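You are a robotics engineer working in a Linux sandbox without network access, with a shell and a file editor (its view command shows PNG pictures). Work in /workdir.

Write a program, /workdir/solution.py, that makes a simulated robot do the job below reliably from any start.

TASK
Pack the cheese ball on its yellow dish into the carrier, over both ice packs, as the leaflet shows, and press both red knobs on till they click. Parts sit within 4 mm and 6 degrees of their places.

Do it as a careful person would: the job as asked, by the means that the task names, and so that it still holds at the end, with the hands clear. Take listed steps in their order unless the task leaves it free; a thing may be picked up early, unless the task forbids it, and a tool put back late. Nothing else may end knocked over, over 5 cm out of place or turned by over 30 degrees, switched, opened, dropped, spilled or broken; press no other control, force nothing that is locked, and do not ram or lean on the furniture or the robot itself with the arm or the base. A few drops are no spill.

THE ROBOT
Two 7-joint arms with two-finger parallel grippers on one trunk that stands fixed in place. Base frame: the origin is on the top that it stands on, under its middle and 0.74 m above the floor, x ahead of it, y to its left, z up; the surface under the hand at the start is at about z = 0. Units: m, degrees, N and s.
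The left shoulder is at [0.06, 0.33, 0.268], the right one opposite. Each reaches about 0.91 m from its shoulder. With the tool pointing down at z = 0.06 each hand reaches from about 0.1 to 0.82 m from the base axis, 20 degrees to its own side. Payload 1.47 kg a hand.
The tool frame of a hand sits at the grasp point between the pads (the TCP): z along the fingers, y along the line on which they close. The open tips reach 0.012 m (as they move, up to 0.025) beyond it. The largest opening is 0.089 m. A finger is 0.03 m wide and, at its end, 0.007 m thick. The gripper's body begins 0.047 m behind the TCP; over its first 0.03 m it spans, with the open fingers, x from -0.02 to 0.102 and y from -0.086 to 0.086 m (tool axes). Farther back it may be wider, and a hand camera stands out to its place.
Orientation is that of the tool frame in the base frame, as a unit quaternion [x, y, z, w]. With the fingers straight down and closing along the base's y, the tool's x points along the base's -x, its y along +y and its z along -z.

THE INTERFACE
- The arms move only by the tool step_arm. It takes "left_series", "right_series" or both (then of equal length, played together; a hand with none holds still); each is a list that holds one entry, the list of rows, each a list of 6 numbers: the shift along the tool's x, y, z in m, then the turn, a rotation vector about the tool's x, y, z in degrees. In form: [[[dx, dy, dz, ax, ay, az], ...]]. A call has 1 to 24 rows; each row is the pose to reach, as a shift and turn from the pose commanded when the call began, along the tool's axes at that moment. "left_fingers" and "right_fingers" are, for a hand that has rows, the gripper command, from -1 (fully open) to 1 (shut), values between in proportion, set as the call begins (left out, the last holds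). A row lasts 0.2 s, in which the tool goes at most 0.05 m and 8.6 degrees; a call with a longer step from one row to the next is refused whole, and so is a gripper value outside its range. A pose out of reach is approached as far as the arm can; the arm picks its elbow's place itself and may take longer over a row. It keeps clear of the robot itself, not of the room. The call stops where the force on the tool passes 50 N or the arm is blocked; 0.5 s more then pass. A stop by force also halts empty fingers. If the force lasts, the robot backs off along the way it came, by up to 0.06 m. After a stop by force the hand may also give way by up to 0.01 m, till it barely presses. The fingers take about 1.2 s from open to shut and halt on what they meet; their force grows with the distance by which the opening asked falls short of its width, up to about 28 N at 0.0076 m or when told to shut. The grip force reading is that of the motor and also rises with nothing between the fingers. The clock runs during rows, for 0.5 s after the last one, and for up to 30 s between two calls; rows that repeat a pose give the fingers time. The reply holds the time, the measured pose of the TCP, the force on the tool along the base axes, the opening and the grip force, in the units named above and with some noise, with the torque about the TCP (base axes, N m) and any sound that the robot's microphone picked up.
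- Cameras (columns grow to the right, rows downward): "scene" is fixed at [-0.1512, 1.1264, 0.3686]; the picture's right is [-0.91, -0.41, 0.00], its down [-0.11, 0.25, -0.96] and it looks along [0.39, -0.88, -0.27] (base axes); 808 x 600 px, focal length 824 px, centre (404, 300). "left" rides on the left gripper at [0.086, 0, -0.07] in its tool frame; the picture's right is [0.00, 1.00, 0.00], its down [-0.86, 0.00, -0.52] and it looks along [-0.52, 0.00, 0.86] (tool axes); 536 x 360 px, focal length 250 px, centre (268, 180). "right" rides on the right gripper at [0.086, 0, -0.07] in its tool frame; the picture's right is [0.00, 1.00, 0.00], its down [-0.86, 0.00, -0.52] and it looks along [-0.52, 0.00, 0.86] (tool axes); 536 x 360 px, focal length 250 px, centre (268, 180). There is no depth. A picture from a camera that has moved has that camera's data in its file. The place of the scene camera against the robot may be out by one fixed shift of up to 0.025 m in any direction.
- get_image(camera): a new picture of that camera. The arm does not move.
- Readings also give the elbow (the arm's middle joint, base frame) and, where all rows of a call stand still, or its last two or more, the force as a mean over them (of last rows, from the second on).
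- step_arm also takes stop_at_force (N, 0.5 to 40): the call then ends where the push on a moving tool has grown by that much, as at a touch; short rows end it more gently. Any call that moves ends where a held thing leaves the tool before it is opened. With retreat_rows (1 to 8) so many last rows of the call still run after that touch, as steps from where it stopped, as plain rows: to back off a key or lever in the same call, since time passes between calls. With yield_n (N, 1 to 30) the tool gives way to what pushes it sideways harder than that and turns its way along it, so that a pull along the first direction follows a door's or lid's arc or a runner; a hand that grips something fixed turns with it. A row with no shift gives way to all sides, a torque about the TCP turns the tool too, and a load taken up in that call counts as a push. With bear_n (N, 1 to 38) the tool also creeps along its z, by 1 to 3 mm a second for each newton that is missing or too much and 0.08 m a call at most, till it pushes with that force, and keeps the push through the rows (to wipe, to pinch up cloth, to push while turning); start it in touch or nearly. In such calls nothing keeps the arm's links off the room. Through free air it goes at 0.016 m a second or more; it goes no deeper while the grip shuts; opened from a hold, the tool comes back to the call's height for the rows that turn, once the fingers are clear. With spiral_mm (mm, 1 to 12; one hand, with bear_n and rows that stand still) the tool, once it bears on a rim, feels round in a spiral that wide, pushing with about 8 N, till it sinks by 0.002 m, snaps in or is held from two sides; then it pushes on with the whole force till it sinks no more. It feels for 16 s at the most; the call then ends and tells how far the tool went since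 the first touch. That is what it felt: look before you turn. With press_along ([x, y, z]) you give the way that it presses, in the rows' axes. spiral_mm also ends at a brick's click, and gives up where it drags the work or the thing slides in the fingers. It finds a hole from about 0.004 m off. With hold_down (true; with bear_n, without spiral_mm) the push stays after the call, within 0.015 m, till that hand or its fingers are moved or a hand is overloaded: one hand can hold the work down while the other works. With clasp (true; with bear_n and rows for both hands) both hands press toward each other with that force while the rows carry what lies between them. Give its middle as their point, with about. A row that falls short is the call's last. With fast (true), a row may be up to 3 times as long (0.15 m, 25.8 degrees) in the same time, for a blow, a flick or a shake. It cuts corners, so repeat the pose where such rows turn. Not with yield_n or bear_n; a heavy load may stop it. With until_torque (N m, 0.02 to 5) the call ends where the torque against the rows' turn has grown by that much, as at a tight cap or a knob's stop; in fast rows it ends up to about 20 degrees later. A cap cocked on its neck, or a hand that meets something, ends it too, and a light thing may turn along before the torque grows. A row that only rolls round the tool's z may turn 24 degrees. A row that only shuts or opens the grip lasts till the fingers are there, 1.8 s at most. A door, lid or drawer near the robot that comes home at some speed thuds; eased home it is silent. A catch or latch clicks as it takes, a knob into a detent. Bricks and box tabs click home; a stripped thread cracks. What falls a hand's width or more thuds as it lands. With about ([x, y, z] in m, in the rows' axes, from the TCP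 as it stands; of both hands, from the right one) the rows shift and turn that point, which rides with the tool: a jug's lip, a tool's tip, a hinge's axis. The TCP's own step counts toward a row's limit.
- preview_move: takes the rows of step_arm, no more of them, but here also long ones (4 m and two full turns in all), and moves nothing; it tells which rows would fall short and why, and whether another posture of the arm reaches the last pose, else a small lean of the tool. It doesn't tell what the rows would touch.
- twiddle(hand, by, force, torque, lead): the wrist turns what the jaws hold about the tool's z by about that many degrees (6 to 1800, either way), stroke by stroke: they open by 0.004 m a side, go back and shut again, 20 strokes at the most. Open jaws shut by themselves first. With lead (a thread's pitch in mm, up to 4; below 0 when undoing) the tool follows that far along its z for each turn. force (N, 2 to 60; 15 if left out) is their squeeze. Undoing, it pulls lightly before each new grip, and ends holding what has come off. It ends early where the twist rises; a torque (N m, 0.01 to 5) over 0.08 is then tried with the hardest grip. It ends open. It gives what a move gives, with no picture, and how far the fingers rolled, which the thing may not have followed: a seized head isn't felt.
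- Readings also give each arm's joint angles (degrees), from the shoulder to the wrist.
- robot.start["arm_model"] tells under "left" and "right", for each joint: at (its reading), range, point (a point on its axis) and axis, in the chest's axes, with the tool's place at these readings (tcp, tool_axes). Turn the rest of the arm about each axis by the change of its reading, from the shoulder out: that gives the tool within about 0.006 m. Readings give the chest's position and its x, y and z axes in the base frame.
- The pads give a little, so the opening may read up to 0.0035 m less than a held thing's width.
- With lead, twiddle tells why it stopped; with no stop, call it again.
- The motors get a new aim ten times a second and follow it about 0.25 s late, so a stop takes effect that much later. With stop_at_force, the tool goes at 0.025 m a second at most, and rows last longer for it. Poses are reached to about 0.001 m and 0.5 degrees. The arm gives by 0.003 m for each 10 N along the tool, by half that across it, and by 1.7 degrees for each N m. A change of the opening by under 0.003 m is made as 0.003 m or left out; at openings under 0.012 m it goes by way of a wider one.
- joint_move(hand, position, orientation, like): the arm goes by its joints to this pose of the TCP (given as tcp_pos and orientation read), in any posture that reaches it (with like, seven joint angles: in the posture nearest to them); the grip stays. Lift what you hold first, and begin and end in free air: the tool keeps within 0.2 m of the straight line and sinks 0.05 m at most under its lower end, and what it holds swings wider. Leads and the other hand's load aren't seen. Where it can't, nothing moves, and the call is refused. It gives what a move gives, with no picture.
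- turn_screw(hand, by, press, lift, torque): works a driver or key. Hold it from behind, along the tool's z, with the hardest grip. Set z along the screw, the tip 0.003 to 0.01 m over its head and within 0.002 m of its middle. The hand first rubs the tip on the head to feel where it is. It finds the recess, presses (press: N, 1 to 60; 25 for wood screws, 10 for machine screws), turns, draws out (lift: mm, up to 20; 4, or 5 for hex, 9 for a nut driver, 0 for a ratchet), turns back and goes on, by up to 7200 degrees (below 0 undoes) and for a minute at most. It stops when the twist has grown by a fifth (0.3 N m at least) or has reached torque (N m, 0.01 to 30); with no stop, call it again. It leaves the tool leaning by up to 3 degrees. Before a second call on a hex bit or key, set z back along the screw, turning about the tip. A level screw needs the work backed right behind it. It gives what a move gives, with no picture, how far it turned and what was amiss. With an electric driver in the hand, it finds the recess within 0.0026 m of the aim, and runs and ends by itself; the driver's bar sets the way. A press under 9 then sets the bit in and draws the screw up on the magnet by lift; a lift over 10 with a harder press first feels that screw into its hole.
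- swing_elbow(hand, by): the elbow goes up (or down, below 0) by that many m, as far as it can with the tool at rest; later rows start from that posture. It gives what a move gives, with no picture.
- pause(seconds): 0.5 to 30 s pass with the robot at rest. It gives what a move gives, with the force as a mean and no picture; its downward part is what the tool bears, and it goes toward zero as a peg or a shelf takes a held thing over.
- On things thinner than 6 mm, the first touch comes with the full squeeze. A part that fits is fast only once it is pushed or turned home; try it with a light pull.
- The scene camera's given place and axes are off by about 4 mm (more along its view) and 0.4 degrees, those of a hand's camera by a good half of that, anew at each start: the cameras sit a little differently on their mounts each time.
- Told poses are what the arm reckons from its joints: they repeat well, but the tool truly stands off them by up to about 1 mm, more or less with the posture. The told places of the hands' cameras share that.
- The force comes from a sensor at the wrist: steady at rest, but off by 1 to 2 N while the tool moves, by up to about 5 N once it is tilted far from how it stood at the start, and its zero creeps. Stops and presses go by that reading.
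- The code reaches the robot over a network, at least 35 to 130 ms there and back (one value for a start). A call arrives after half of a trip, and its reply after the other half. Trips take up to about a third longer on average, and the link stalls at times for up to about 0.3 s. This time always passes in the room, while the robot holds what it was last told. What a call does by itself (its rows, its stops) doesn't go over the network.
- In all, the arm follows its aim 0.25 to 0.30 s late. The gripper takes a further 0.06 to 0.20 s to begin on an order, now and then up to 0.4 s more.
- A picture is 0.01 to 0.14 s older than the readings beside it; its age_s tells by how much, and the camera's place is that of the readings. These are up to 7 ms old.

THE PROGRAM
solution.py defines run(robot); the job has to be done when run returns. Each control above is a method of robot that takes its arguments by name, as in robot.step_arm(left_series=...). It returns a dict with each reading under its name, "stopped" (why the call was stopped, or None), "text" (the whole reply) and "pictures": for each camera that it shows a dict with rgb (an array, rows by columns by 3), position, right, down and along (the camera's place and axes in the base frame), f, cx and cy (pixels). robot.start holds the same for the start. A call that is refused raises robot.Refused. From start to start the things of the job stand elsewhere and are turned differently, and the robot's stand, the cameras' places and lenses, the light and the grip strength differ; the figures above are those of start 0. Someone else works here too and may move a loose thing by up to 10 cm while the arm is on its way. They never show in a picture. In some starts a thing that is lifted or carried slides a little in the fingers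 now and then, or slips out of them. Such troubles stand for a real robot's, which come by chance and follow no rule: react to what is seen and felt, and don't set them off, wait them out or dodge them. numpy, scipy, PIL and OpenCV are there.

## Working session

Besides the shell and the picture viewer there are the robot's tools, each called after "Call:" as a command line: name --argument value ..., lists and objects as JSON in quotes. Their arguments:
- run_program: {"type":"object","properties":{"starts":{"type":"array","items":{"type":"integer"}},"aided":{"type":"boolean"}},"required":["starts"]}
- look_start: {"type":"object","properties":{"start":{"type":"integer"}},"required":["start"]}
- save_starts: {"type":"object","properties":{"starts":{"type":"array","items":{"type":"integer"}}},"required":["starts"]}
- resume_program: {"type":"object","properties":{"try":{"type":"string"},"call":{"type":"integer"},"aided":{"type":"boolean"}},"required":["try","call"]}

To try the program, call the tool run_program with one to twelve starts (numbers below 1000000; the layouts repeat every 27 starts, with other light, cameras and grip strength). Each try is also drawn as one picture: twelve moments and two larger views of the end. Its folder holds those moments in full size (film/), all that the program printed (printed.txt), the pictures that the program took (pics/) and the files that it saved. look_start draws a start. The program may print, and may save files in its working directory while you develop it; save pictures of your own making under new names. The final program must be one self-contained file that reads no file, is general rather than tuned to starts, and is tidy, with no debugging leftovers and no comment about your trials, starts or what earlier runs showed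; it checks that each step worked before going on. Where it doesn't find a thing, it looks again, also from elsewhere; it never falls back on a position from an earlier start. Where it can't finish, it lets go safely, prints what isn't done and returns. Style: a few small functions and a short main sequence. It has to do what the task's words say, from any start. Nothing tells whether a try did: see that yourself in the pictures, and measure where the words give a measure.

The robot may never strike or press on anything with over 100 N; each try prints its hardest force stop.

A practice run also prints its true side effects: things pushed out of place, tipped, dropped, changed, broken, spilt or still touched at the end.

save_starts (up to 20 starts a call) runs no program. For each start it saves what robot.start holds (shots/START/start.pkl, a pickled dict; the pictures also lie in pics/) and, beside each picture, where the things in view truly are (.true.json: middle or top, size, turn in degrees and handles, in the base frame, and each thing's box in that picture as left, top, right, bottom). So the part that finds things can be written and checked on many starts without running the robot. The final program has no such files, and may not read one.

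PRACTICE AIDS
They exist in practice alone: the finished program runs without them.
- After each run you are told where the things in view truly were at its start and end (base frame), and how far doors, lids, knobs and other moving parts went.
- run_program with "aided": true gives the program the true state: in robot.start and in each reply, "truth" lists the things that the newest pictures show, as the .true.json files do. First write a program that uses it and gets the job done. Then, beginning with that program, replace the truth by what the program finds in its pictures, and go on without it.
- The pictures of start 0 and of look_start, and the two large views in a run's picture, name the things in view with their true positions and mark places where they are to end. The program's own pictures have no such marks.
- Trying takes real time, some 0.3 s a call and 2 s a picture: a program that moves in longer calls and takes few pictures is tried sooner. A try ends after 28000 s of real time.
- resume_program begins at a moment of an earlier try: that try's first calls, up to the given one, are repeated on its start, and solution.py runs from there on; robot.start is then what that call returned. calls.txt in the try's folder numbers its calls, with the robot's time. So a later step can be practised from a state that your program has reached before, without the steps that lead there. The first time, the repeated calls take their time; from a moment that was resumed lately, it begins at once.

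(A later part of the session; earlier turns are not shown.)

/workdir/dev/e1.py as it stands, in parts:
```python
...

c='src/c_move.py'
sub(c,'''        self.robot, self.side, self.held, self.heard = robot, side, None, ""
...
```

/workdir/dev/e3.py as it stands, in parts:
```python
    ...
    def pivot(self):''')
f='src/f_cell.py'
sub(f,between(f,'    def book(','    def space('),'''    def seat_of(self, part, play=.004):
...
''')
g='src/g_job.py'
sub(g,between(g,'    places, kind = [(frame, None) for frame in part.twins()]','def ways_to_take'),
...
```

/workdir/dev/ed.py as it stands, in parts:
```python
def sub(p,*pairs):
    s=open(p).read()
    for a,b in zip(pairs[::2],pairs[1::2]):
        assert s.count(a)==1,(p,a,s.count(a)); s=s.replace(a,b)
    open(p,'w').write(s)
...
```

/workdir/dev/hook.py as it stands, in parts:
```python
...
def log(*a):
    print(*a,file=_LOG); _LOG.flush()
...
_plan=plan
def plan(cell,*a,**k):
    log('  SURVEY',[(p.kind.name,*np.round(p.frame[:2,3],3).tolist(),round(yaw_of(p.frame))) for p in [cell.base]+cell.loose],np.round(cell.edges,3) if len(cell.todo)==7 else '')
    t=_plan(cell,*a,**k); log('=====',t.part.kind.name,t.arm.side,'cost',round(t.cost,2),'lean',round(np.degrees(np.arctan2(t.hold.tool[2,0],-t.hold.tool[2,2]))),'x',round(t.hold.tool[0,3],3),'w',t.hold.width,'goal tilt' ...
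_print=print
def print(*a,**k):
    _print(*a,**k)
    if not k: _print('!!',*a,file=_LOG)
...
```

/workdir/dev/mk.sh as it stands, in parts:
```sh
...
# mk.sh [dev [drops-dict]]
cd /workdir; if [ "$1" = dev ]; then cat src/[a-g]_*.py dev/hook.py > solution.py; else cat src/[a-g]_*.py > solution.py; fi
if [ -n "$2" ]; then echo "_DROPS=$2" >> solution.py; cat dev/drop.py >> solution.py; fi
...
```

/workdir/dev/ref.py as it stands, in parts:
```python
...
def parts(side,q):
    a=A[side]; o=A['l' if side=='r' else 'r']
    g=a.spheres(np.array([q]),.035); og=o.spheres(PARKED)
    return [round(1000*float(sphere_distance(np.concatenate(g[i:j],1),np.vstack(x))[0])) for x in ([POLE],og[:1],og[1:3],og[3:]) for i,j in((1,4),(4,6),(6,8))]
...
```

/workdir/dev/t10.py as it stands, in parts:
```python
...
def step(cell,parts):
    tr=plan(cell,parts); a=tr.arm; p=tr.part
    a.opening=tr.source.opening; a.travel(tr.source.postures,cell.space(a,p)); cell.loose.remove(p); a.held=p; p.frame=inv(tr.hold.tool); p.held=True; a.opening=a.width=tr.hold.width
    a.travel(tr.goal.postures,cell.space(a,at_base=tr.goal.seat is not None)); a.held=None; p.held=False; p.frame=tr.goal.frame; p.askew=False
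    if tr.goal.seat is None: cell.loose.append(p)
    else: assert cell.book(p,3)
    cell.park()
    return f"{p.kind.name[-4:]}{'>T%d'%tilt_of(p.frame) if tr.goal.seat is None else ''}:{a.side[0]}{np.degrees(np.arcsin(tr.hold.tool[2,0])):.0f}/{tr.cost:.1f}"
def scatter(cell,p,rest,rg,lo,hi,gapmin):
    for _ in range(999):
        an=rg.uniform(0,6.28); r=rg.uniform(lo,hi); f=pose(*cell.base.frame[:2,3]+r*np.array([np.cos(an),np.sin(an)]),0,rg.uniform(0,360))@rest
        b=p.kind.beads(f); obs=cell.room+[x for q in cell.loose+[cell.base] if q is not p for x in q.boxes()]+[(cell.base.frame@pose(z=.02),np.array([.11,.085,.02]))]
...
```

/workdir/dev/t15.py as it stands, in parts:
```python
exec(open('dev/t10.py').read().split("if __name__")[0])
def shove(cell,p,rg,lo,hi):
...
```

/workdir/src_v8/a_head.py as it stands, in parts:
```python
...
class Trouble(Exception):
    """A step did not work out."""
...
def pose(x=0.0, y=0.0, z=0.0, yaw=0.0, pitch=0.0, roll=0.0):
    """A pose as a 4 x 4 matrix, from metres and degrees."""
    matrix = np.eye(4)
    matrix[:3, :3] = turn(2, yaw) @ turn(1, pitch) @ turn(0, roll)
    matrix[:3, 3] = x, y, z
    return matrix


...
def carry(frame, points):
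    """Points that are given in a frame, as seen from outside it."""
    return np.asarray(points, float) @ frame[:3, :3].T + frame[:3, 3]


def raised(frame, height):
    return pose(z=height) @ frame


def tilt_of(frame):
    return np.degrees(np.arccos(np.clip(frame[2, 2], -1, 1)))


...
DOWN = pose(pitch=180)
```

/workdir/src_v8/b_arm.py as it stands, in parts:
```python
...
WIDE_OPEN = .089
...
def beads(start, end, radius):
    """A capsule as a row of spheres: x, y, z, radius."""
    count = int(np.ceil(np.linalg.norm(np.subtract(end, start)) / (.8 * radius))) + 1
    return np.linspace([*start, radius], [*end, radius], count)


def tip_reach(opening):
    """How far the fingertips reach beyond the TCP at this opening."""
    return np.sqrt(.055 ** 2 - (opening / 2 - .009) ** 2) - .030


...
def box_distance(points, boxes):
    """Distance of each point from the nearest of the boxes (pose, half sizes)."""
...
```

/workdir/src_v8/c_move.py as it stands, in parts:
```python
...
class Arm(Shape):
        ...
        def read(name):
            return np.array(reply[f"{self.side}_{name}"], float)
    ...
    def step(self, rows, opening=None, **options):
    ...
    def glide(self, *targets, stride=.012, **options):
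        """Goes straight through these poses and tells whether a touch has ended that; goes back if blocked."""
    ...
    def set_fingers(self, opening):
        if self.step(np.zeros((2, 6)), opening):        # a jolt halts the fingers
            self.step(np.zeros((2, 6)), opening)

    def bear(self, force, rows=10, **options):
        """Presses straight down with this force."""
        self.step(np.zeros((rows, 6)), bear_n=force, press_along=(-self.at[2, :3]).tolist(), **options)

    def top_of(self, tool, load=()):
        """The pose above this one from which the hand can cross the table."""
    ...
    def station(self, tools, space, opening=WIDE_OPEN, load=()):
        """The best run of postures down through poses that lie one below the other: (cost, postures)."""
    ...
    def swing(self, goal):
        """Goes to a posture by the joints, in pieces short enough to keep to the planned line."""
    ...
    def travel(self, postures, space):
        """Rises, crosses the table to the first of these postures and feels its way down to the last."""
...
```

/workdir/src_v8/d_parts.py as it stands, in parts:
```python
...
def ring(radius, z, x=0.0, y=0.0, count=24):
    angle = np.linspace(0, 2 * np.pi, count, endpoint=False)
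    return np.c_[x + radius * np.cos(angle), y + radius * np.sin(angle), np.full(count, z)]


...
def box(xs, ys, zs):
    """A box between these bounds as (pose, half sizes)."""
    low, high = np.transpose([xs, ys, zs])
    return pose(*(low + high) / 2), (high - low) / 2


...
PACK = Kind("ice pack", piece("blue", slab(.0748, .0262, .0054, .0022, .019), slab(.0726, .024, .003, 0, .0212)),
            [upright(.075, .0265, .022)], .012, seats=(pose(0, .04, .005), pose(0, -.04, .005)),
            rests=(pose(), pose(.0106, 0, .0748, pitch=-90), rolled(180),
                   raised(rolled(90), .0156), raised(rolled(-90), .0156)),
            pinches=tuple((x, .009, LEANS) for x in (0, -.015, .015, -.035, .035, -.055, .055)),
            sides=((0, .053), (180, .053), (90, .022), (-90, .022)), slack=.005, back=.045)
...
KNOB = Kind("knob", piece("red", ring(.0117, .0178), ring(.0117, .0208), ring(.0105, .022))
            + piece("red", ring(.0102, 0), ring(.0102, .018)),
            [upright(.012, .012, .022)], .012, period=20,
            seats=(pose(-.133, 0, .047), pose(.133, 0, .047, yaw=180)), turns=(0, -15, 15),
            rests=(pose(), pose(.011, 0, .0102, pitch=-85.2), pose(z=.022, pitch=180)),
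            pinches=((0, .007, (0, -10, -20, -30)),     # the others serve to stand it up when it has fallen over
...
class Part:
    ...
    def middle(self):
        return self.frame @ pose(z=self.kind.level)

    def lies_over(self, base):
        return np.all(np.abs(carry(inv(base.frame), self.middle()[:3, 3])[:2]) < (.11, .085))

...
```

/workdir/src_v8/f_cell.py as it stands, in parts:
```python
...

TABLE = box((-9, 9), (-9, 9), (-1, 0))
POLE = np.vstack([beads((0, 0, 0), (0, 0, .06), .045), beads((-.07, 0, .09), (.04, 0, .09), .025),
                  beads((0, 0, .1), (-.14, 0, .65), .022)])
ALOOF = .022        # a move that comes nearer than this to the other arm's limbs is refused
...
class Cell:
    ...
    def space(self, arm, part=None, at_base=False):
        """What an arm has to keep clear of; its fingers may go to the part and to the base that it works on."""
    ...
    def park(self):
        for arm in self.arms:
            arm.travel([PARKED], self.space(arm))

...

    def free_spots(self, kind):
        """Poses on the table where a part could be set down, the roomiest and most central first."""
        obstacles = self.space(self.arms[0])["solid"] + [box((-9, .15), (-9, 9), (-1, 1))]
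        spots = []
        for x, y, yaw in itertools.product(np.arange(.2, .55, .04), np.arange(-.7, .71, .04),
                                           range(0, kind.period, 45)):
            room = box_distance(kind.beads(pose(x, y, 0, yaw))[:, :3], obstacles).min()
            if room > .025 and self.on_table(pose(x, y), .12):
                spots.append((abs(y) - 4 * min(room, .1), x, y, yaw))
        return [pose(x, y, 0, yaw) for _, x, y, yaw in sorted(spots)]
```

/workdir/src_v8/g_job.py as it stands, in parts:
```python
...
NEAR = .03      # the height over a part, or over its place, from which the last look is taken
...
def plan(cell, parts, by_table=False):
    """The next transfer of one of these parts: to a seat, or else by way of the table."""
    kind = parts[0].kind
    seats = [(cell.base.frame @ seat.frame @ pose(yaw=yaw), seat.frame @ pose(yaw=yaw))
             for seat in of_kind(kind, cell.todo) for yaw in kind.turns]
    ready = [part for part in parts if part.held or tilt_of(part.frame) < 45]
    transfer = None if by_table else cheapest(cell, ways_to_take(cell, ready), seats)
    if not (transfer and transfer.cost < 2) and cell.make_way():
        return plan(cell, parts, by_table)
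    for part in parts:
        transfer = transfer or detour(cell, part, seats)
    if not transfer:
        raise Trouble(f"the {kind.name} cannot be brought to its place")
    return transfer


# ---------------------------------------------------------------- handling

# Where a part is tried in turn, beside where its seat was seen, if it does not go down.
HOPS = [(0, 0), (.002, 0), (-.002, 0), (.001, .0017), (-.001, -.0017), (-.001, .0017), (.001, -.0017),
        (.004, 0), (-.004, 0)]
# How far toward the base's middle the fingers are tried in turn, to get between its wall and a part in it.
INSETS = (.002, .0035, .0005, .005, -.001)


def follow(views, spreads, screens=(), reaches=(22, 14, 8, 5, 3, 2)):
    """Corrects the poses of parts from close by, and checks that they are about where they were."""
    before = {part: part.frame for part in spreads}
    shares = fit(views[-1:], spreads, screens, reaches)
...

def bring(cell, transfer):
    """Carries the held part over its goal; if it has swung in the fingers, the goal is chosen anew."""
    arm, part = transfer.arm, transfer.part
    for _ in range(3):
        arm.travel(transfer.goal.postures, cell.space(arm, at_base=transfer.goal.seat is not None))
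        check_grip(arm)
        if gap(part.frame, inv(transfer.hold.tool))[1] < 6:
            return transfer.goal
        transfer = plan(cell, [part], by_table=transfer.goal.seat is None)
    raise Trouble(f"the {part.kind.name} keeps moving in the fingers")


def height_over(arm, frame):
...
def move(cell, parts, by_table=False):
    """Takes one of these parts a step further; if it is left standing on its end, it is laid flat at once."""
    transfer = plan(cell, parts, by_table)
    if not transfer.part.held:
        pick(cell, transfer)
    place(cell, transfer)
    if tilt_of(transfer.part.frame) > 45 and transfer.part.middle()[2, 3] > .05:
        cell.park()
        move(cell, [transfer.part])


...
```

Call:
run_program --starts '[400,401,402,403,404,405,406,407,408,409,410,411]'

```text
start 400: the program ran to its end; ended at 533 s after 337 calls; force stops 0; side effects: none; picture: runs/036_start400/film.png
truly, at the start (base frame, m): carrier base middle [0.31, 0.058, 0.031], turned -179.0 degrees; ice pack middle [0.203, 0.282, 0.011], turned 148.0 degrees; ice pack middle [0.156, 0.523, 0.011], turned 40.0 degrees; carrier shelf middle [0.446, -0.253, 0.018], turned -22.0 degrees; cheese ball dish middle [0.111, -0.15, 0.047], turned 105.0 degrees; carrier dome middle [0.473, 0.503, 0.068], turned 49.0 degrees; locking knob middle [0.317, -0.083, 0.011], turned 66.0 degrees; leaflet middle [0.602, 0.095, 0.133], turned -90.0 degrees
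truly, at the end (base frame, m): carrier base middle [0.309, 0.059, 0.031], turned -179.0 degrees; ice pack middle [0.309, 0.099, 0.016], turned -179.0 degrees; ice pack middle [0.308, 0.019, 0.016], turned 1.0 degrees; carrier shelf middle [0.311, 0.059, 0.048], turned -179.0 degrees; cheese ball dish middle [0.311, 0.058, 0.081], turned -179.0 degrees; carrier dome middle [0.308, 0.059, 0.11], turned -179.0 degrees; locking knob middle [0.176, 0.057, 0.058], turned -43.0 degrees; locking knob middle [0.442, 0.061, 0.058], turned 142.0 degrees
truly, parts that move: microwave time dial turns from 0 (shut) to 330 (open) degrees: 0 at the start, 0 to 0 on the way, 0 at the end; microwave start button slides from 0 (shut) to 2 (open) mm: -0 at the start, -0 to -0 on the way, -0 at the end; microwave stop button slides from 0 (shut) to 2 (open) mm: -0 at the start, -0 to -0 on the way, -0 at the end
The carrier is packed.

start 401: the program ran to its end; ended at 719 s after 462 calls; force stops 0; side effects: none; picture: runs/036_start401/film.png
truly, at the start (base frame, m): carrier base middle [0.402, 0.169, 0.031], turned 84.0 degrees; ice pack middle [0.208, 0.202, 0.011], turned -51.0 degrees; ice pack middle [0.243, 0.474, 0.011], turned 174.0 degrees; carrier shelf middle [0.446, -0.273, 0.018], turned -100.0 degrees; cheese ball dish middle [0.203, -0.132, 0.047], turned 157.0 degrees; carrier dome middle [0.529, 0.517, 0.068], turned 20.0 degrees; locking knob middle [0.169, -0.311, 0.011], turned -104.0 degrees; locking knob middle [0.211, -0.017, 0.011], turned 121.0 degrees; leaflet middle [0.637, 0.136, 0.133], turned -90.0 degrees
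truly, at the end (base frame, m): carrier base middle [0.403, 0.169, 0.031], turned 84.0 degrees; ice pack middle [0.443, 0.165, 0.016], turned -96.0 degrees; ice pack middle [0.364, 0.173, 0.016], turned -96.0 degrees; carrier shelf middle [0.402, 0.171, 0.048], turned -96.0 degrees; cheese ball dish middle [0.403, 0.169, 0.081], turned -96.0 degrees; carrier dome middle [0.402, 0.169, 0.11], turned -96.0 degrees; locking knob middle [0.389, 0.037, 0.058], turned 163.0 degrees; locking knob middle [0.416, 0.301, 0.058], turned -156.0 degrees
Trying again: the ice pack is not where it was.
Trying again: the dish slipped out of the fingers.
Trying again: the dome slipped out of the fingers.
The carrier is packed.

start 402: the program ran to its end; ended at 640 s after 411 calls; force stops 0; side effects: none; picture: runs/036_start402/film.png
truly, at the start (base frame, m): carrier base middle [0.37, 0.053, 0.031], turned -94.0 degrees; ice pack middle [0.147, 0.041, 0.011], turned -99.0 degrees; ice pack middle [0.224, 0.386, 0.011], turned -23.0 degrees; carrier shelf middle [0.516, -0.344, 0.018], turned 118.0 degrees; cheese ball dish middle [0.272, -0.319, 0.047], turned -90.0 degrees; carrier dome middle [0.42, 0.384, 0.068], turned -88.0 degrees; locking knob middle [0.497, -0.088, 0.011], turned -82.0 degrees; locking knob middle [0.143, -0.231, 0.011], turned 39.0 degrees; leaflet middle [0.637, 0.099, 0.133], turned -88.0 degrees
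truly, at the end (base frame, m): carrier base middle [0.368, 0.053, 0.031], turned -94.0 degrees; ice pack middle [0.407, 0.05, 0.016], turned -93.0 degrees; ice pack middle [0.327, 0.055, 0.016], turned -94.0 degrees; carrier shelf middle [0.368, 0.053, 0.048], turned 86.0 degrees; cheese ball dish middle [0.369, 0.051, 0.081], turned -94.0 degrees; carrier dome middle [0.369, 0.052, 0.11], turned -94.0 degrees; locking knob middle [0.359, -0.08, 0.058], turned -76.0 degrees; locking knob middle [0.377, 0.185, 0.058], turned 86.0 degrees
truly, parts that move: microwave start button slides from 0 (shut) to 2 (open) mm: -0 at the start, -0 to -0 on the way, -0 at the end; microwave time dial turns from 0 (shut) to 330 (open) degrees: 0 at the start, 0 to 0 on the way, 0 at the end
Trying again: the ice pack slipped out of the fingers.
The carrier is packed.

start 403: the program ran to its end; ended at 538 s after 334 calls; force stops 0; side effects: none; picture: runs/036_start403/film.png
truly, at the start (base frame, m): carrier base middle [0.416, -0.081, 0.031], turned -96.0 degrees; ice pack middle [0.183, -0.138, 0.011], turned 155.0 degrees; ice pack middle [0.07, 0.18, 0.011], turned 61.0 degrees; carrier shelf middle [0.584, -0.486, 0.018], turned -123.0 degrees; cheese ball dish middle [0.226, -0.368, 0.047], turned 175.0 degrees; carrier dome middle [0.385, 0.295, 0.068], turned -63.0 degrees; locking knob middle [0.353, -0.504, 0.011], turned -50.0 degrees; locking knob middle [0.304, -0.555, 0.011], turned 5.0 degrees; leaflet middle [0.645, -0.082, 0.133], turned -90.0 degrees
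truly, at the end (base frame, m): carrier base middle [0.414, -0.081, 0.031], turned -96.0 degrees; ice pack middle [0.454, -0.086, 0.016], turned -97.0 degrees; ice pack middle [0.375, -0.077, 0.016], turned 83.0 degrees; carrier shelf middle [0.414, -0.082, 0.048], turned -96.0 degrees; cheese ball dish middle [0.414, -0.081, 0.081], turned 84.0 degrees; carrier dome middle [0.415, -0.081, 0.11], turned 84.0 degrees; locking knob middle [0.4, -0.213, 0.058], turned -167.0 degrees; locking knob middle [0.429, 0.051, 0.058], turned 110.0 degrees
truly, parts that move: microwave time dial turns from 0 (shut) to 330 (open) degrees: 0 at the start, 0 to 0 on the way, 0 at the end; microwave start button slides from 0 (shut) to 2 (open) mm: -0 at the start, -0 to -0 on the way, -0 at the end; microwave stop button slides from 0 (shut) to 2 (open) mm: -0 at the start, -0 to -0 on the way, -0 at the end
The carrier is packed.

start 404: the program ran to its end; ended at 1016 s after 621 calls; force stops 0; side effects: none; picture: runs/036_start404/film.png
truly, at the start (base frame, m): carrier base middle [0.41, -0.197, 0.031], turned -83.0 degrees; ice pack middle [0.222, -0.064, 0.011], turned -74.0 degrees; ice pack middle [0.157, 0.154, 0.011], turned -23.0 degrees; carrier shelf middle [0.482, -0.544, 0.018], turned -106.0 degrees; cheese ball dish middle [0.235, -0.483, 0.047], turned 28.0 degrees; carrier dome middle [0.478, 0.162, 0.068], turned 176.0 degrees; locking knob middle [0.271, -0.752, 0.011], turned -159.0 degrees; leaflet middle [0.636, -0.204, 0.133], turned -90.0 degrees
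truly, at the end (base frame, m): carrier base middle [0.41, -0.197, 0.031], turned -83.0 degrees; ice pack middle [0.371, -0.203, 0.016], turned -83.0 degrees; ice pack middle [0.449, -0.191, 0.016], turned 97.0 degrees; carrier shelf middle [0.41, -0.199, 0.048], turned 97.0 degrees; cheese ball dish middle [0.411, -0.198, 0.081], turned -82.0 degrees; carrier dome middle [0.409, -0.198, 0.11], turned 97.0 degrees; locking knob middle [0.393, -0.066, 0.058], turned 103.0 degrees; locking knob middle [0.427, -0.329, 0.058], turned 37.0 degrees
Trying again: the ice pack slipped out of the fingers.
Trying again: the dish is not where it was.
Trying again: the dish slipped out of the fingers.
Trying again: the dome slipped out of the fingers.
The carrier is packed.

start 405: the program ran to its end; ended at 751 s after 475 calls; force stops 0; side effects: none; picture: runs/036_start405/film.png
truly, at the start (base frame, m): carrier base middle [0.339, 0.118, 0.031], turned 162.0 degrees; ice pack middle [0.132, 0.533, 0.011], turned 29.0 degrees; carrier shelf middle [0.495, -0.294, 0.018], turned 129.0 degrees; cheese ball dish middle [0.263, -0.138, 0.047], turned -107.0 degrees; carrier dome middle [0.48, 0.496, 0.068], turned -70.0 degrees; locking knob middle [0.43, -0.063, 0.011], turned -111.0 degrees; locking knob middle [0.19, -0.357, 0.011], turned 46.0 degrees; leaflet middle [0.646, 0.099, 0.133], turned -90.0 degrees; microwave start button middle [0.3, 0.81, 0.219], slid to -0.0 (shut 0.0, open 0.002); microwave time dial middle [0.291, 0.832, 0.327], turned to 0.0 degrees (shut 0.0, open 330.0); microwave stop button middle [0.3, 0.854, 0.219], slid to -0.0 (shut 0.0, open 0.002)
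truly, at the end (base frame, m): carrier base middle [0.34, 0.116, 0.031], turned 162.0 degrees; ice pack middle [0.328, 0.079, 0.016], turned -18.0 degrees; carrier shelf middle [0.341, 0.116, 0.048], turned -18.0 degrees; cheese ball dish middle [0.34, 0.116, 0.081], turned 162.0 degrees; carrier dome middle [0.341, 0.115, 0.11], turned -18.0 degrees; locking knob middle [0.466, 0.076, 0.058], turned -89.0 degrees; locking knob middle [0.213, 0.157, 0.058], turned -174.0 degrees
truly, parts that move: microwave start button slides from 0 (shut) to 2 (open) mm: -0 at the start, -0 to -0 on the way, -0 at the end; microwave time dial turns from 0 (shut) to 330 (open) degrees: 0 at the start, 0 to 0 on the way, 0 at the end; microwave stop button slides from 0 (shut) to 2 (open) mm: -0 at the start, -0 to -0 on the way, -0 at the end
Trying again: the ice pack is not where it was.
Trying again: the dish slipped out of the fingers.
Trying again: there is no free way for the right arm.
The carrier is packed.

start 406: the program ran to its end; ended at 871 s after 510 calls; force stops 0; side effects: none; picture: runs/036_start406/film.png
truly, at the start (base frame, m): carrier base middle [0.402, 0.068, 0.031], turned -98.0 degrees; ice pack middle [0.204, 0.16, 0.011], turned -36.0 degrees; ice pack middle [0.203, 0.453, 0.011], turned 155.0 degrees; carrier shelf middle [0.502, -0.279, 0.018], turned -33.0 degrees; cheese ball dish middle [0.127, -0.176, 0.047], turned -175.0 degrees; carrier dome middle [0.391, 0.472, 0.068], turned -93.0 degrees; locking knob middle [0.251, -0.044, 0.011], turned 121.0 degrees; locking knob middle [0.325, -0.173, 0.011], turned -174.0 degrees; leaflet middle [0.63, 0.126, 0.133], turned -87.0 degrees
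truly, at the end (base frame, m): carrier base middle [0.403, 0.068, 0.031], turned -98.0 degrees; ice pack middle [0.443, 0.063, 0.016], turned 82.0 degrees; ice pack middle [0.364, 0.073, 0.016], turned 82.0 degrees; carrier shelf middle [0.404, 0.07, 0.048], turned -98.0 degrees; cheese ball dish middle [0.404, 0.068, 0.081], turned -98.0 degrees; carrier dome middle [0.403, 0.067, 0.11], turned 82.0 degrees; locking knob middle [0.386, -0.064, 0.058], turned -40.0 degrees; locking knob middle [0.421, 0.2, 0.058], turned -72.0 degrees
truly, parts that move: microwave time dial turns from 0 (shut) to 330 (open) degrees: 0 at the start, 0 to 0 on the way, 0 at the end; microwave start button slides from 0 (shut) to 2 (open) mm: -0 at the start, -0 to -0 on the way, -0 at the end; microwave stop button slides from 0 (shut) to 2 (open) mm: -0 at the start, -0 to -0 on the way, -0 at the end
Trying again: the knob slipped out of the fingers.
The carrier is packed.

start 407: the program ran to its end; ended at 855 s after 509 calls; force stops 0; side effects: none; picture: runs/036_start407/film.png
truly, at the start (base frame, m): carrier base middle [0.287, -0.138, 0.031], turned -171.0 degrees; ice pack middle [0.2, 0.087, 0.011], turned -97.0 degrees; ice pack middle [0.057, 0.151, 0.011], turned 124.0 degrees; carrier shelf middle [0.397, -0.437, 0.018], turned -86.0 degrees; cheese ball dish middle [0.237, -0.444, 0.047], turned -90.0 degrees; carrier dome middle [0.357, 0.14, 0.068], turned 87.0 degrees; locking knob middle [0.191, -0.584, 0.011], turned 14.0 degrees; locking knob middle [0.118, -0.425, 0.011], turned -20.0 degrees; leaflet middle [0.586, -0.154, 0.133], turned -90.0 degrees
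truly, at the end (base frame, m): carrier base middle [0.288, -0.138, 0.031], turned -171.0 degrees; ice pack middle [0.295, -0.177, 0.016], turned 9.0 degrees; ice pack middle [0.282, -0.099, 0.016], turned -171.0 degrees; carrier shelf middle [0.289, -0.138, 0.048], turned -171.0 degrees; cheese ball dish middle [0.288, -0.138, 0.081], turned 9.0 degrees; carrier dome middle [0.287, -0.138, 0.11], turned 9.0 degrees; locking knob middle [0.419, -0.118, 0.058], turned 48.0 degrees; locking knob middle [0.156, -0.158, 0.058], turned -108.0 degrees
Trying again: the ice pack keeps moving in the fingers.
Trying again: the dish slipped out of the fingers.
The carrier is packed.

start 408: the program ran to its end; ended at 659 s after 413 calls; force stops 0; side effects: none; picture: runs/036_start408/film.png
truly, at the start (base frame, m): carrier base middle [0.404, -0.198, 0.031], turned -99.0 degrees; ice pack middle [0.222, -0.284, 0.011], turned -64.0 degrees; ice pack middle [0.101, 0.141, 0.011], turned 124.0 degrees; carrier shelf middle [0.529, -0.617, 0.018], turned 64.0 degrees; cheese ball dish middle [0.282, -0.46, 0.047], turned -93.0 degrees; carrier dome middle [0.408, 0.193, 0.068], turned -69.0 degrees; locking knob middle [0.119, -0.515, 0.011], turned -171.0 degrees; locking knob middle [0.234, -0.667, 0.011], turned -90.0 degrees; leaflet middle [0.638, -0.212, 0.133], turned -91.0 degrees
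truly, at the end (base frame, m): carrier base middle [0.405, -0.197, 0.031], turned -99.0 degrees; ice pack middle [0.366, -0.191, 0.016], turned 81.0 degrees; ice pack middle [0.445, -0.202, 0.016], turned 81.0 degrees; carrier shelf middle [0.406, -0.197, 0.048], turned -99.0 degrees; cheese ball dish middle [0.406, -0.196, 0.081], turned 81.0 degrees; carrier dome middle [0.405, -0.198, 0.11], turned 81.0 degrees; locking knob middle [0.426, -0.065, 0.058], turned -19.0 degrees; locking knob middle [0.384, -0.328, 0.058], turned 151.0 degrees; microwave start button middle [0.299, 0.51, 0.219], slid to -0.0 (shut 0.0, open 0.002)
truly, parts that move: microwave start button slides from 0 (shut) to 2 (open) mm: -0 at the start, -0 to -0 on the way, -0 at the end
Trying again: the ice pack slipped out of the fingers.
The carrier is packed.

start 409: the program ran to its end; ended at 572 s after 371 calls; force stops 0; side effects: none; picture: runs/036_start409/film.png
truly, at the start (base frame, m): carrier base middle [0.255, 0.059, 0.031], turned 32.0 degrees; ice pack middle [0.231, 0.302, 0.011], turned 137.0 degrees; ice pack middle [0.223, 0.482, 0.011], turned -7.0 degrees; carrier shelf middle [0.407, -0.233, 0.018], turned 94.0 degrees; cheese ball dish middle [0.184, -0.178, 0.047], turned -11.0 degrees; carrier dome middle [0.489, 0.48, 0.068], turned 84.0 degrees; locking knob middle [0.212, -0.339, 0.011], turned -138.0 degrees; locking knob middle [0.396, -0.446, 0.011], turned -117.0 degrees; leaflet middle [0.636, 0.096, 0.133], turned -90.0 degrees
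truly, at the end (base frame, m): carrier base middle [0.255, 0.06, 0.031], turned 31.0 degrees; ice pack middle [0.235, 0.094, 0.016], turned -149.0 degrees; ice pack middle [0.276, 0.025, 0.016], turned 32.0 degrees; carrier shelf middle [0.256, 0.061, 0.048], turned 31.0 degrees; cheese ball dish middle [0.257, 0.06, 0.081], turned 32.0 degrees; carrier dome middle [0.254, 0.059, 0.11], turned 32.0 degrees; locking knob middle [0.369, 0.129, 0.058], turned -126.0 degrees; locking knob middle [0.142, -0.01, 0.058], turned -14.0 degrees
truly, parts that move: microwave time dial turns from 0 (shut) to 330 (open) degrees: 0 at the start, 0 to 0 on the way, 0 at the end
Trying again: the dome is not where it was.
The carrier is packed.

start 410: the program ran to its end; ended at 508 s after 328 calls; force stops 0; side effects: none; picture: runs/036_start410/film.png
truly, at the start (base frame, m): carrier base middle [0.401, 0.008, 0.031], turned -87.0 degrees; ice pack middle [0.23, -0.077, 0.011], turned -86.0 degrees; ice pack middle [0.106, 0.191, 0.011], turned -129.0 degrees; carrier shelf middle [0.414, -0.275, 0.018], turned -84.0 degrees; cheese ball dish middle [0.212, -0.269, 0.047], turned 160.0 degrees; carrier dome middle [0.341, 0.351, 0.068], turned -90.0 degrees; locking knob middle [0.406, -0.494, 0.011], turned 118.0 degrees; locking knob middle [0.183, -0.396, 0.011], turned 39.0 degrees; leaflet middle [0.636, -0.004, 0.133], turned -90.0 degrees
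truly, at the end (base frame, m): carrier base middle [0.402, 0.009, 0.031], turned -86.0 degrees; ice pack middle [0.363, 0.006, 0.016], turned 94.0 degrees; ice pack middle [0.442, 0.011, 0.016], turned -86.0 degrees; carrier shelf middle [0.403, 0.008, 0.048], turned -86.0 degrees; cheese ball dish middle [0.403, 0.01, 0.081], turned -86.0 degrees; carrier dome middle [0.402, 0.007, 0.11], turned -86.0 degrees; locking knob middle [0.412, -0.124, 0.058], turned -27.0 degrees; locking knob middle [0.393, 0.141, 0.058], turned 77.0 degrees
truly, parts that move: microwave time dial turns from 0 (shut) to 330 (open) degrees: 0 at the start, 0 to 0 on the way, 0 at the end
The carrier is packed.

start 411: the program ran to its end; ended at 1658 s after 792 calls; force stops 0; side effects: none; picture: runs/036_start411/film.png
truly, at the start (base frame, m): carrier base middle [0.304, -0.224, 0.031], turned 5.0 degrees; ice pack middle [0.203, 0.034, 0.011], turned 16.0 degrees; ice pack middle [0.166, 0.2, 0.011], turned 27.0 degrees; carrier shelf middle [0.56, -0.573, 0.018], turned 134.0 degrees; cheese ball dish middle [0.189, -0.583, 0.047], turned -87.0 degrees; carrier dome middle [0.491, 0.195, 0.068], turned 137.0 degrees; locking knob middle [0.31, -0.729, 0.011], turned 37.0 degrees; locking knob middle [0.222, -0.367, 0.011], turned -11.0 degrees; leaflet middle [0.636, -0.204, 0.133], turned -90.0 degrees
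truly, at the end (base frame, m): carrier base middle [0.304, -0.227, 0.031], turned 5.0 degrees; ice pack middle [0.287, -0.108, 0.011], turned 8.0 degrees; ice pack middle [0.307, -0.266, 0.016], turned 5.0 degrees; carrier shelf middle [0.56, -0.573, 0.018], turned 134.0 degrees; cheese ball dish middle [0.189, -0.583, 0.047], turned -87.0 degrees; carrier dome middle [0.491, 0.195, 0.068], turned 137.0 degrees; locking knob middle [0.31, -0.729, 0.011], turned 37.0 degrees; locking knob middle [0.222, -0.367, 0.011], turned -11.0 degrees; microwave start button middle [0.3, 0.51, 0.219], slid to -0.0 (shut 0.0, open 0.002)
truly, parts that move: microwave start button slides from 0 (shut) to 2 (open) mm: -0 at the start, -0 to -0 on the way, -0 at the end
Trying again: the ice pack slipped out of the fingers.
Trying again: the ice pack cannot be brought to its place.
Trying again: the ice pack cannot be brought to its place.
Trying again: the ice pack cannot be brought to its place.
Trying again: the ice pack cannot be brought to its place.
Trying again: the ice pack cannot be brought to its place.
Trying again: the ice pack cannot be brought to its place.
Trying again: the ice pack cannot be brought to its place.
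Trying again: the ice pack cannot be brought to its place.
Trying again: the ice pack cannot be brought to its place.
Trying again: the ice pack cannot be brought to its place.
Trying again: the ice pack cannot be brought to its place.
Trying again: the ice pack cannot be brought to its place.
Trying again: the ice pack cannot be brought to its place.
Trying again: the ice pack cannot be brought to its place.
Giving up: the ice pack could not be packed. Not packed: ice pack, shelf, dish, dome, knob, knob.
```

```bash
cd /workdir && cmp solution.py sol_v8.txt && ls runs/036_start411 && ls runs/036_start411/pics | sed -n '1,400p' | grep png | tr '\n' ' ' | cut -c1-900; grep -n "step_arm" runs/036_start411/calls.txt | tr '\n' ' ' | cut -c1-900
```

```text
calls.txt
film
film.png
pics
printed.txt
solution.py
000_left.png 000_right.png 000_scene.png 010_left.png 013_left.png 017_right.png 020_right.png 028_left.png 031_left.png 036_left.png 049_left.png 052_left.png 055_right.png 059_right.png 066_right.png 072_right.png 080_right.png 090_right.png 099_right.png 107_right.png 119_right.png 122_right.png 127_right.png 134_right.png 136_right.png 139_right.png 147_right.png 154_left.png 157_left.png 162_right.png 165_right.png 171_right.png 176_right.png 183_right.png 199_left.png 202_left.png 205_right.png 208_right.png 214_right.png 220_right.png 226_right.png 242_left.png 245_left.png 248_right.png 251_right.png 257_right.png 262_right.png 269_right.png 285_left.png 288_left.png 291_right.png 294_right.png 298_left.png 304_right.png 312_right.png 317_right.png 323_right.png 338_left.png 341_left.png 344_right.png 347_right.png 351_left.png 357_right.png 365_right.png 370_right.png 376_right.
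18:18 23.7 s step_arm 21:21 32.8 s step_arm 24:24 35.5 s step_arm 27:27 39.6 s step_arm 28:28 41.2 s step_arm 31:31 45.0 s step_arm 34:34 49.8 s step_arm 37:37 55.0 s step_arm 52:52 75.6 s step_arm 57:57 85.1 s step_arm 63:63 96.6 s step_arm 71:71 114.6 s step_arm 78:78 129.4 s step_arm 85:85 143.2 s step_arm 91:91 158.2 s step_arm 94:94 167.3 s step_arm 97:97 170.0 s step_arm 100:100 174.1 s step_arm 101:101 175.7 s step_arm 104:104 179.4 s step_arm 107:107 187.9 s step_arm 112:112 194.0 s step_arm 115:115 197.7 s step_arm 116:116 198.7 s step_arm 117:117 202.6 s step_arm 118:118 203.8 s step_arm 119:119 207.4 s step_arm 131:131 219.5 s step_arm 140:140 235.2 s step_arm 145:145 244.7 s step_arm 151:151 256.2 s step_arm 179:179 325.4 s step_arm 184:184 334.9 s step_arm 190:190 346.4 s step_arm 218:218 415.6 s step_arm 223:223 425.1 s step_arm 229:229 436.6 s step_arm 269:269 523.0 s step
```

View /workdir/runs/036_start411/film.png

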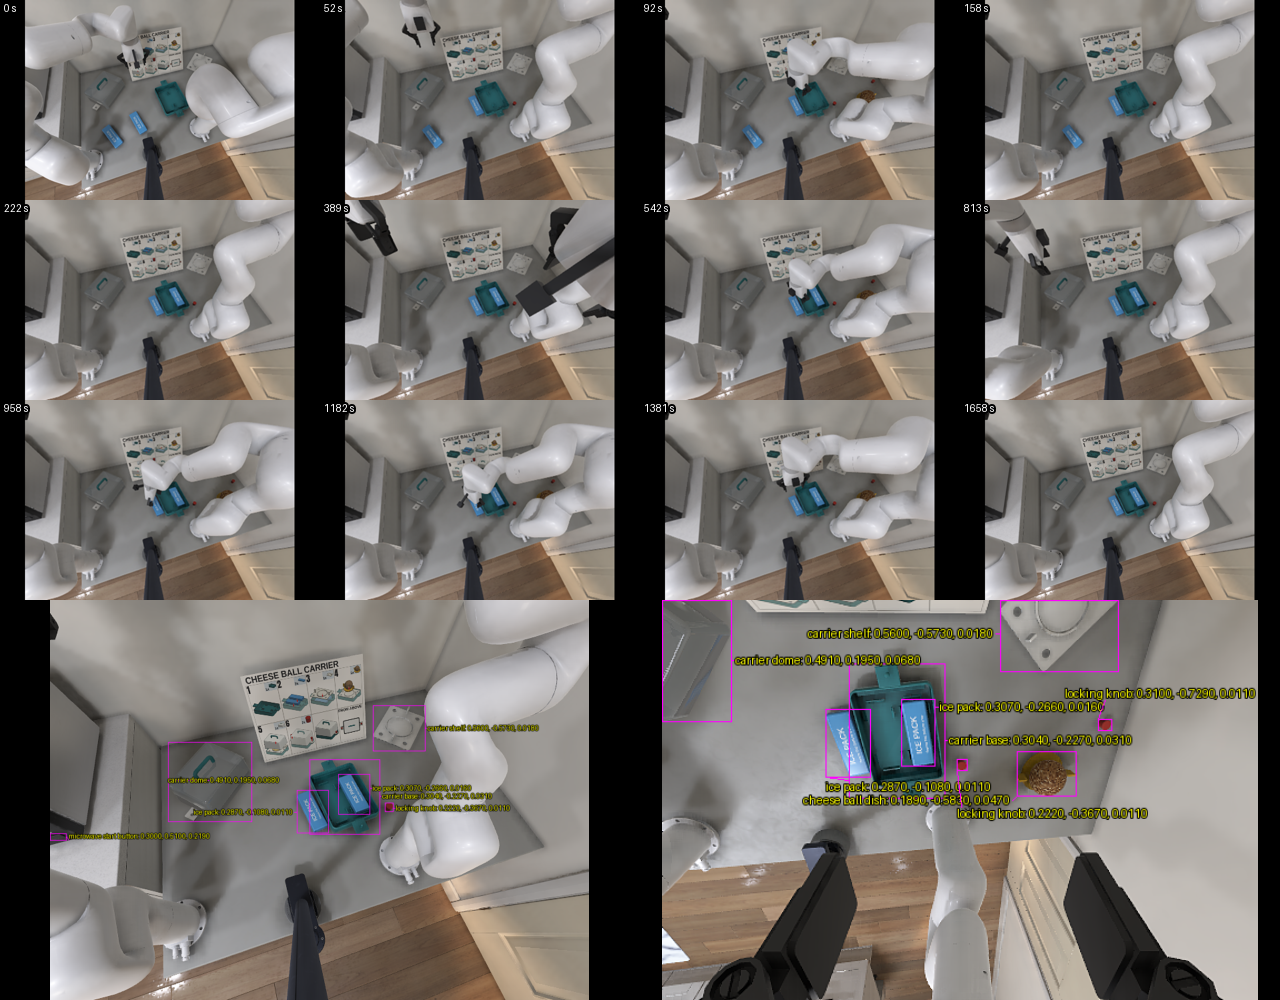

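```bash
cd /workdir && python - <<'E'
import sys; sys.path.insert(0,'dev')
from ed import *
sub('src/c_move.py',
'''    def bear(self, force, rows=10, **options):
        """Presses straight down with this force."""
        self.step(np.zeros((rows, 6)), bear_n=force, press_along=(-self.at[2, :3]).tolist(), **options)
''','''    def bear(self, force, rows=10, shift=(0, 0, 0), **options):
        """Presses straight down with this force, on the spot or along a level shift."""
        series = np.linspace(0, np.r_[np.dot(shift, self.at[:3, :3]), 0, 0, 0], rows)
        self.step(series, bear_n=force, press_along=(-self.at[2, :3]).tolist(), **options)
''')
sub('src/f_cell.py',
'''    def free_spots(self, kind):
        """Poses on the table where a part could be set down, the roomiest and most central first."""
        obstacles = self.space(self.arms[0])["solid"] + [box((-9, .15), (-9, 9), (-1, 1))]
''','''    def way_out(self, part):
        """The level shift that takes a part farthest into the open without brushing anything."""
        obstacles, points = self.space(self.arms[0], part)["solid"] + [FEET], part.kind.beads(part.frame)[:, :3]

        def room(shift):
            rooms = box_distance(points + np.linspace(0, shift, 7)[:, None], obstacles).min(1)
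            return rooms[-1] - 10 * max(0, min(rooms[0], .005) - rooms.min())
        return max(ring(.06, 0), key=room)

    def free_spots(self, kind):
        """Poses on the table where a part could be set down, the roomiest and most central first."""
        obstacles = self.space(self.arms[0])["solid"] + [FEET]
''',
'''TABLE = box((-9, 9), (-9, 9), (-1, 0))
''','''TABLE = box((-9, 9), (-9, 9), (-1, 0))
FEET = box((-9, .15), (-9, 9), (-1, 1))     # the strip of the table on which the robot stands
''')
sub('src/g_job.py',
'''    """The next transfer of one of these parts: to a seat, or else by way of the table."""''','''    """The next transfer of one of these parts, to a seat or else by way of the table, or None."""''',
'''    if not transfer:
        raise Trouble(f"the {kind.name} cannot be brought to its place")
    return transfer

''','''    return transfer


def touchdown(cell, part, shift):
    """The best way to set shut fingertips on top of a part and draw it along: (cost, arm, postures)."""
    top, ways = pose(*part.middle()[:2, 3], part.kind.beads(part.frame)[:, 2].max()), []
    for arm, yaw, lean in itertools.product(cell.arms, range(0, 360, 30), (0, -20, 20, -35)):
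        tips = top @ pose(yaw=yaw) @ DOWN @ pose(pitch=lean) @ pose(x=.013 * np.sign(lean))
        tool = tips @ pose(z=-tip_reach(0))
        hover = raised(tool, NEAR)
        cost, run = arm.station([arm.top_of(hover), hover, tool, pose(*shift) @ tool], cell.space(arm, part), 0)
        ways.append((cost + abs(lean) / 25, arm, run))
    return min(ways, key=lambda way: way[0])

''',
'''def bring(cell, transfer):''','''def drag(cell, part):
    """Draws a part that the fingers cannot get round into the open, if they can get on top of it."""
    shift = cell.way_out(part)
    cost, arm, postures = touchdown(cell, part, shift)
    if cost < np.inf:
        arm.set_fingers(0)
        arm.travel(postures[:2], cell.space(arm, part))
        if arm.glide(raised(arm.tool(postures[2]), -.005), stride=.002, stop_at_force=4):
            arm.bear(8, 20, shift)
        arm.glide(raised(arm.at, NEAR))


def bring(cell, transfer):''',
'''        transfer = plan(cell, [part], by_table=transfer.goal.seat is None)
    raise''','''        transfer = plan(cell, [part], by_table=transfer.goal.seat is None)
        if not transfer:
            break
    raise''',
'''    transfer = plan(cell, parts, by_table)
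    if not transfer.part.held:
''','''    transfer, first = plan(cell, parts, by_table), parts[0]
    if not transfer:
        if first.kind in (PACK, KNOB) and not (first.held or first.lies_over(cell.base)):
            drag(cell, first)
        raise Trouble(f"the {first.kind.name} could not be taken to its place as it lay")
    if not transfer.part.held:
''')
s=open('dev/hook.py').read()
s=s.replace("t=_plan(cell,*a,**k); log(","t=_plan(cell,*a,**k); t and log(")
open('dev/hook.py','w').write(s)
s=open('dev/t10.py').read()
s=s.replace("    tr=plan(cell,parts); a=tr.arm; p=tr.part\n","""    tr=plan(cell,parts)
    if not tr:
        p=parts[0]
        if p.kind not in (PACK,KNOB): raise Trouble('no plan')
        sh=cell.way_out(p); c,a,run=touchdown(cell,p,sh)
        if c==np.inf: raise Trouble('no plan, no drag')
        a.opening=0; a.travel(run[:2],cell.space(a,p)); p.frame=pose(*sh)@p.frame; a.swing(run[0]); a.opening=WIDE_OPEN; cell.park()
        return f'DRAG:{a.side[0]}{180-tilt_of(a.tool(run[2])):.0f}/{c:.1f}'
    a=tr.arm; p=tr.part
""")
open('dev/t10.py','w').write(s)
E
python - <<'E'
import sys; sys.path.insert(0,'/workdir/dev')
exec(open('/workdir/src/a_head.py').read())
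for lean in (-20,20):
    t=DOWN@pose(pitch=lean); print(lean,[round(carry(t,(x,0,0))[2],4) for x in (-.013,.013)], 'origin shift',.013*np.sign(lean))
E
bash dev/mk.sh dev; sed -n '148,156p' runs/036_start411/calls.txt | tr '\n' ';'; sed -n '128,140p' runs/036_start411/calls.txt | tr '\n' ';'
```

```text
-20 [np.float64(0.0044), np.float64(-0.0044)] origin shift -0.013
20 [np.float64(-0.0044), np.float64(0.0044)] origin shift 0.013
1682 solution.py
148 247.0 s joint_move;149 249.2 s joint_move;150 251.4 s joint_move;151 256.2 s step_arm;152 257.2 s pause;153 257.3 s get_image;154 258.5 s joint_move;155 260.3 s joint_move;156 262.1 s joint_move;128 216.8 s joint_move;129 217.8 s pause;130 217.9 s get_image;131 219.5 s step_arm;132 220.7 s joint_move;133 221.8 s pause;134 221.8 s get_image;135 223.1 s joint_move;136 224.1 s pause;137 224.1 s get_image;138 228.7 s joint_move;139 230.5 s joint_move;140 235.2 s step_arm;
```

Call:
resume_program --try "036_start411" --call 137 --aided true

```text
start 411: the program ran to its end; ended at 1072 s after 484 calls; force stops 0; side effects: none; picture: runs/037_start411/film.png
truly, at the start (base frame, m): carrier base middle [0.304, -0.224, 0.031], turned 5.0 degrees; ice pack middle [0.203, 0.034, 0.011], turned 16.0 degrees; ice pack middle [0.166, 0.2, 0.011], turned 27.0 degrees; carrier shelf middle [0.56, -0.573, 0.018], turned 134.0 degrees; cheese ball dish middle [0.189, -0.583, 0.047], turned -87.0 degrees; carrier dome middle [0.491, 0.195, 0.068], turned 137.0 degrees; locking knob middle [0.31, -0.729, 0.011], turned 37.0 degrees; locking knob middle [0.222, -0.367, 0.011], turned -11.0 degrees; leaflet middle [0.636, -0.204, 0.133], turned -90.0 degrees
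truly, at the end (base frame, m): carrier base middle [0.304, -0.225, 0.031], turned 6.0 degrees; ice pack middle [0.299, -0.187, 0.016], turned 6.0 degrees; ice pack middle [0.307, -0.265, 0.016], turned 6.0 degrees; carrier shelf middle [0.305, -0.225, 0.048], turned 6.0 degrees; cheese ball dish middle [0.306, -0.226, 0.081], turned 6.0 degrees; carrier dome middle [0.304, -0.225, 0.11], turned -175.0 degrees; locking knob middle [0.436, -0.212, 0.058], turned -22.0 degrees; locking knob middle [0.172, -0.238, 0.058], turned -144.0 degrees; microwave start button middle [0.3, 0.51, 0.219], slid to -0.0 (shut 0.0, open 0.002)
truly, parts that move: microwave start button slides from 0 (shut) to 2 (open) mm: -0 at the start, -0 to -0 on the way, -0 at the end
Trying again: the ice pack is not where it was.
Trying again: the ice pack could not be taken to its place as it lay.
Trying again: the dome is not where it was.
The carrier is packed.
```

```bash
cd /workdir && d=$(ls -d runs/* | tail -1); echo $d; grep -n "=====\|!!\|IDENT" $d/log.txt | cut -c1-170 | head -20; grep -m2 -B4 -A2 "bear_n" $d/log.txt | cut -c1-260
```

```text
runs/037_start411
15:===== ice pack left cost 2.64 lean 0 x -0.035 w 0.053 goal tilt 0 open 0.075 
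16:===== ice pack left cost 2.64 lean 0 x -0.035 w 0.053 goal tilt 0 open 0.075 
24:!! Trying again: the ice pack is not where it was.
55:  IDENT ice pack [9, 10, 11] [([0.287, -0.108, 0.0], False, 'err [0.5 0.2 0.1] yaw 0.3 tilt 0.0/0')]
72:  IDENT ice pack [12, 13, 14] [([0.308, -0.266, 0.008], True, 'err [ 1.4 -0.3  2.5] yaw 0.5 tilt 1.7/0')]
86:!! Trying again: the ice pack could not be taken to its place as it lay.
116:  IDENT ice pack [19, 20, 21] [([0.304, -0.049, 0.0], False, 'err [0.7 0.7 0.1] yaw 0.5 tilt 0.0/0')]
118:===== ice pack left cost 0.11 lean 0 x -0.0 w 0.053 goal tilt 0 open 0.075 
166:===== shelf right cost 0.19 lean 0 x -0.087 w 0.006 goal tilt 0 open 0.035 
217:===== dish right cost 0.94 lean 0 x -0.064 w 0.006 goal tilt 0 open 0.035 
270:===== dome left cost 0.08 lean 10 x 0.004 w 0.013 goal tilt 0 open 0.042 
280:!! Trying again: the dome is not where it was.
303:  IDENT dome [61, 62, 63] [([0.411, 0.253, -0.0], False, 'err [ 0.2 -0.2 -0.2] yaw -0.3 tilt 0.0/0')]
305:===== dome left cost 0.08 lean 10 x 0.004 w 0.013 goal tilt 0 open 0.042 
353:===== knob right cost 1.49 lean -20 x -0.009 w 0.0225 goal tilt 0 open 0.051500000000000004 
408:===== knob right cost 1.45 lean -30 x -0.012 w 0.0225 goal tilt 0 open 0.051500000000000004 TO TABLE
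409:===== knob right cost 1.45 lean -30 x -0.012 w 0.0225 goal tilt 0 open 0.051500000000000004 TO TABLE
455:===== knob left cost 2.29 lean -10 x -0.004 w 0.0225 goal tilt 0 open 0.051500000000000004 
456:===== knob left cost 2.29 lean -10 x -0.004 w 0.0225 goal tilt 0 open 0.051500000000000004 
498:!! The carrier is packed.
85 424.2 join r [0.1297, -0.0366, 0.4427] q [55, -24, 17, 102, 3, 109, 19] 1.3 de 2 F [0.2, -0.2, -0.2]  
86 426.0 join r [0.2878, -0.1083, 0.2102] q [34, -30, 9, 147, 5, 62, 40] 0.6 de 2 F [0.1, -0.1, -0.3]  
87 432.1 step r [0.2861, -0.1075, 0.0762] F [0.0, 0.0, -0.2] M [0.0, 0.01, -0.01] w 0.0 23.2 {'stop_at_force': 8} 
88 436.2 step r [0.2876, -0.1074, 0.0467] F [0.4, 0.0, 0.3] M [-0.01, 0.0, 0.0] w 0.0 22.8 {'stop_at_force': 4} ['stopped in row 18 (right hand): the force on the tool changed by as much as was asked; the commanded pose now ']
89 440.8 step r [0.3035, -0.0494, 0.0466] F [-0.4, -3.2, 9.0] M [0.02, 0.03, 0.0] w 0.0 22.3 {'bear_n': 8} 
90 442.2 step r [0.3027, -0.0496, 0.0726] F [0.0, -0.5, -0.4] M [0.07, 0.0, -0.01] w 0.0 22.7  
!! Trying again: the ice pack could not be taken to its place as it lay.
--
  FIT36 base share 0.78 moved [ 0.1 -0.1  0. ] [0. 0. 0.] err [ 0.1 -0.6 -0.5] yaw 0.2 tilt 0.0/0
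375 873.0 step r [0.4452, -0.2091, 0.0837] F [-0.4, -0.4, 0.4] M [0.02, -0.05, -0.02] w 0.0237 28.2 {'stop_at_force': 5} ['stopped in row 18 (right hand): the force on the tool changed by as much as was asked; the commanded pose now ']
  LOWER knob above 1.6
  THREAD above 1.6 [0.2 0.2]
376 875.6 step r [0.4456, -0.2092, 0.0835] F [-4.6, -2.0, 10.7] M [0.02, 0.12, -0.03] w 0.0237 28.4 {'bear_n': 12} 
377 878.2 step r [0.4458, -0.2087, 0.0824] F [-9.8, -3.6, 23.4] M [-0.05, 0.3, -0.03] w 0.0237 27.5 {'bear_n': 24} ['heard: snap']
378 880.8 step r [0.4455, -0.209, 0.0825] F [-0.6, -1.1, 3.0] M [0.06, 0.01, -0.03] w 0.0237 27.8 {'bear_n': 2} 
```

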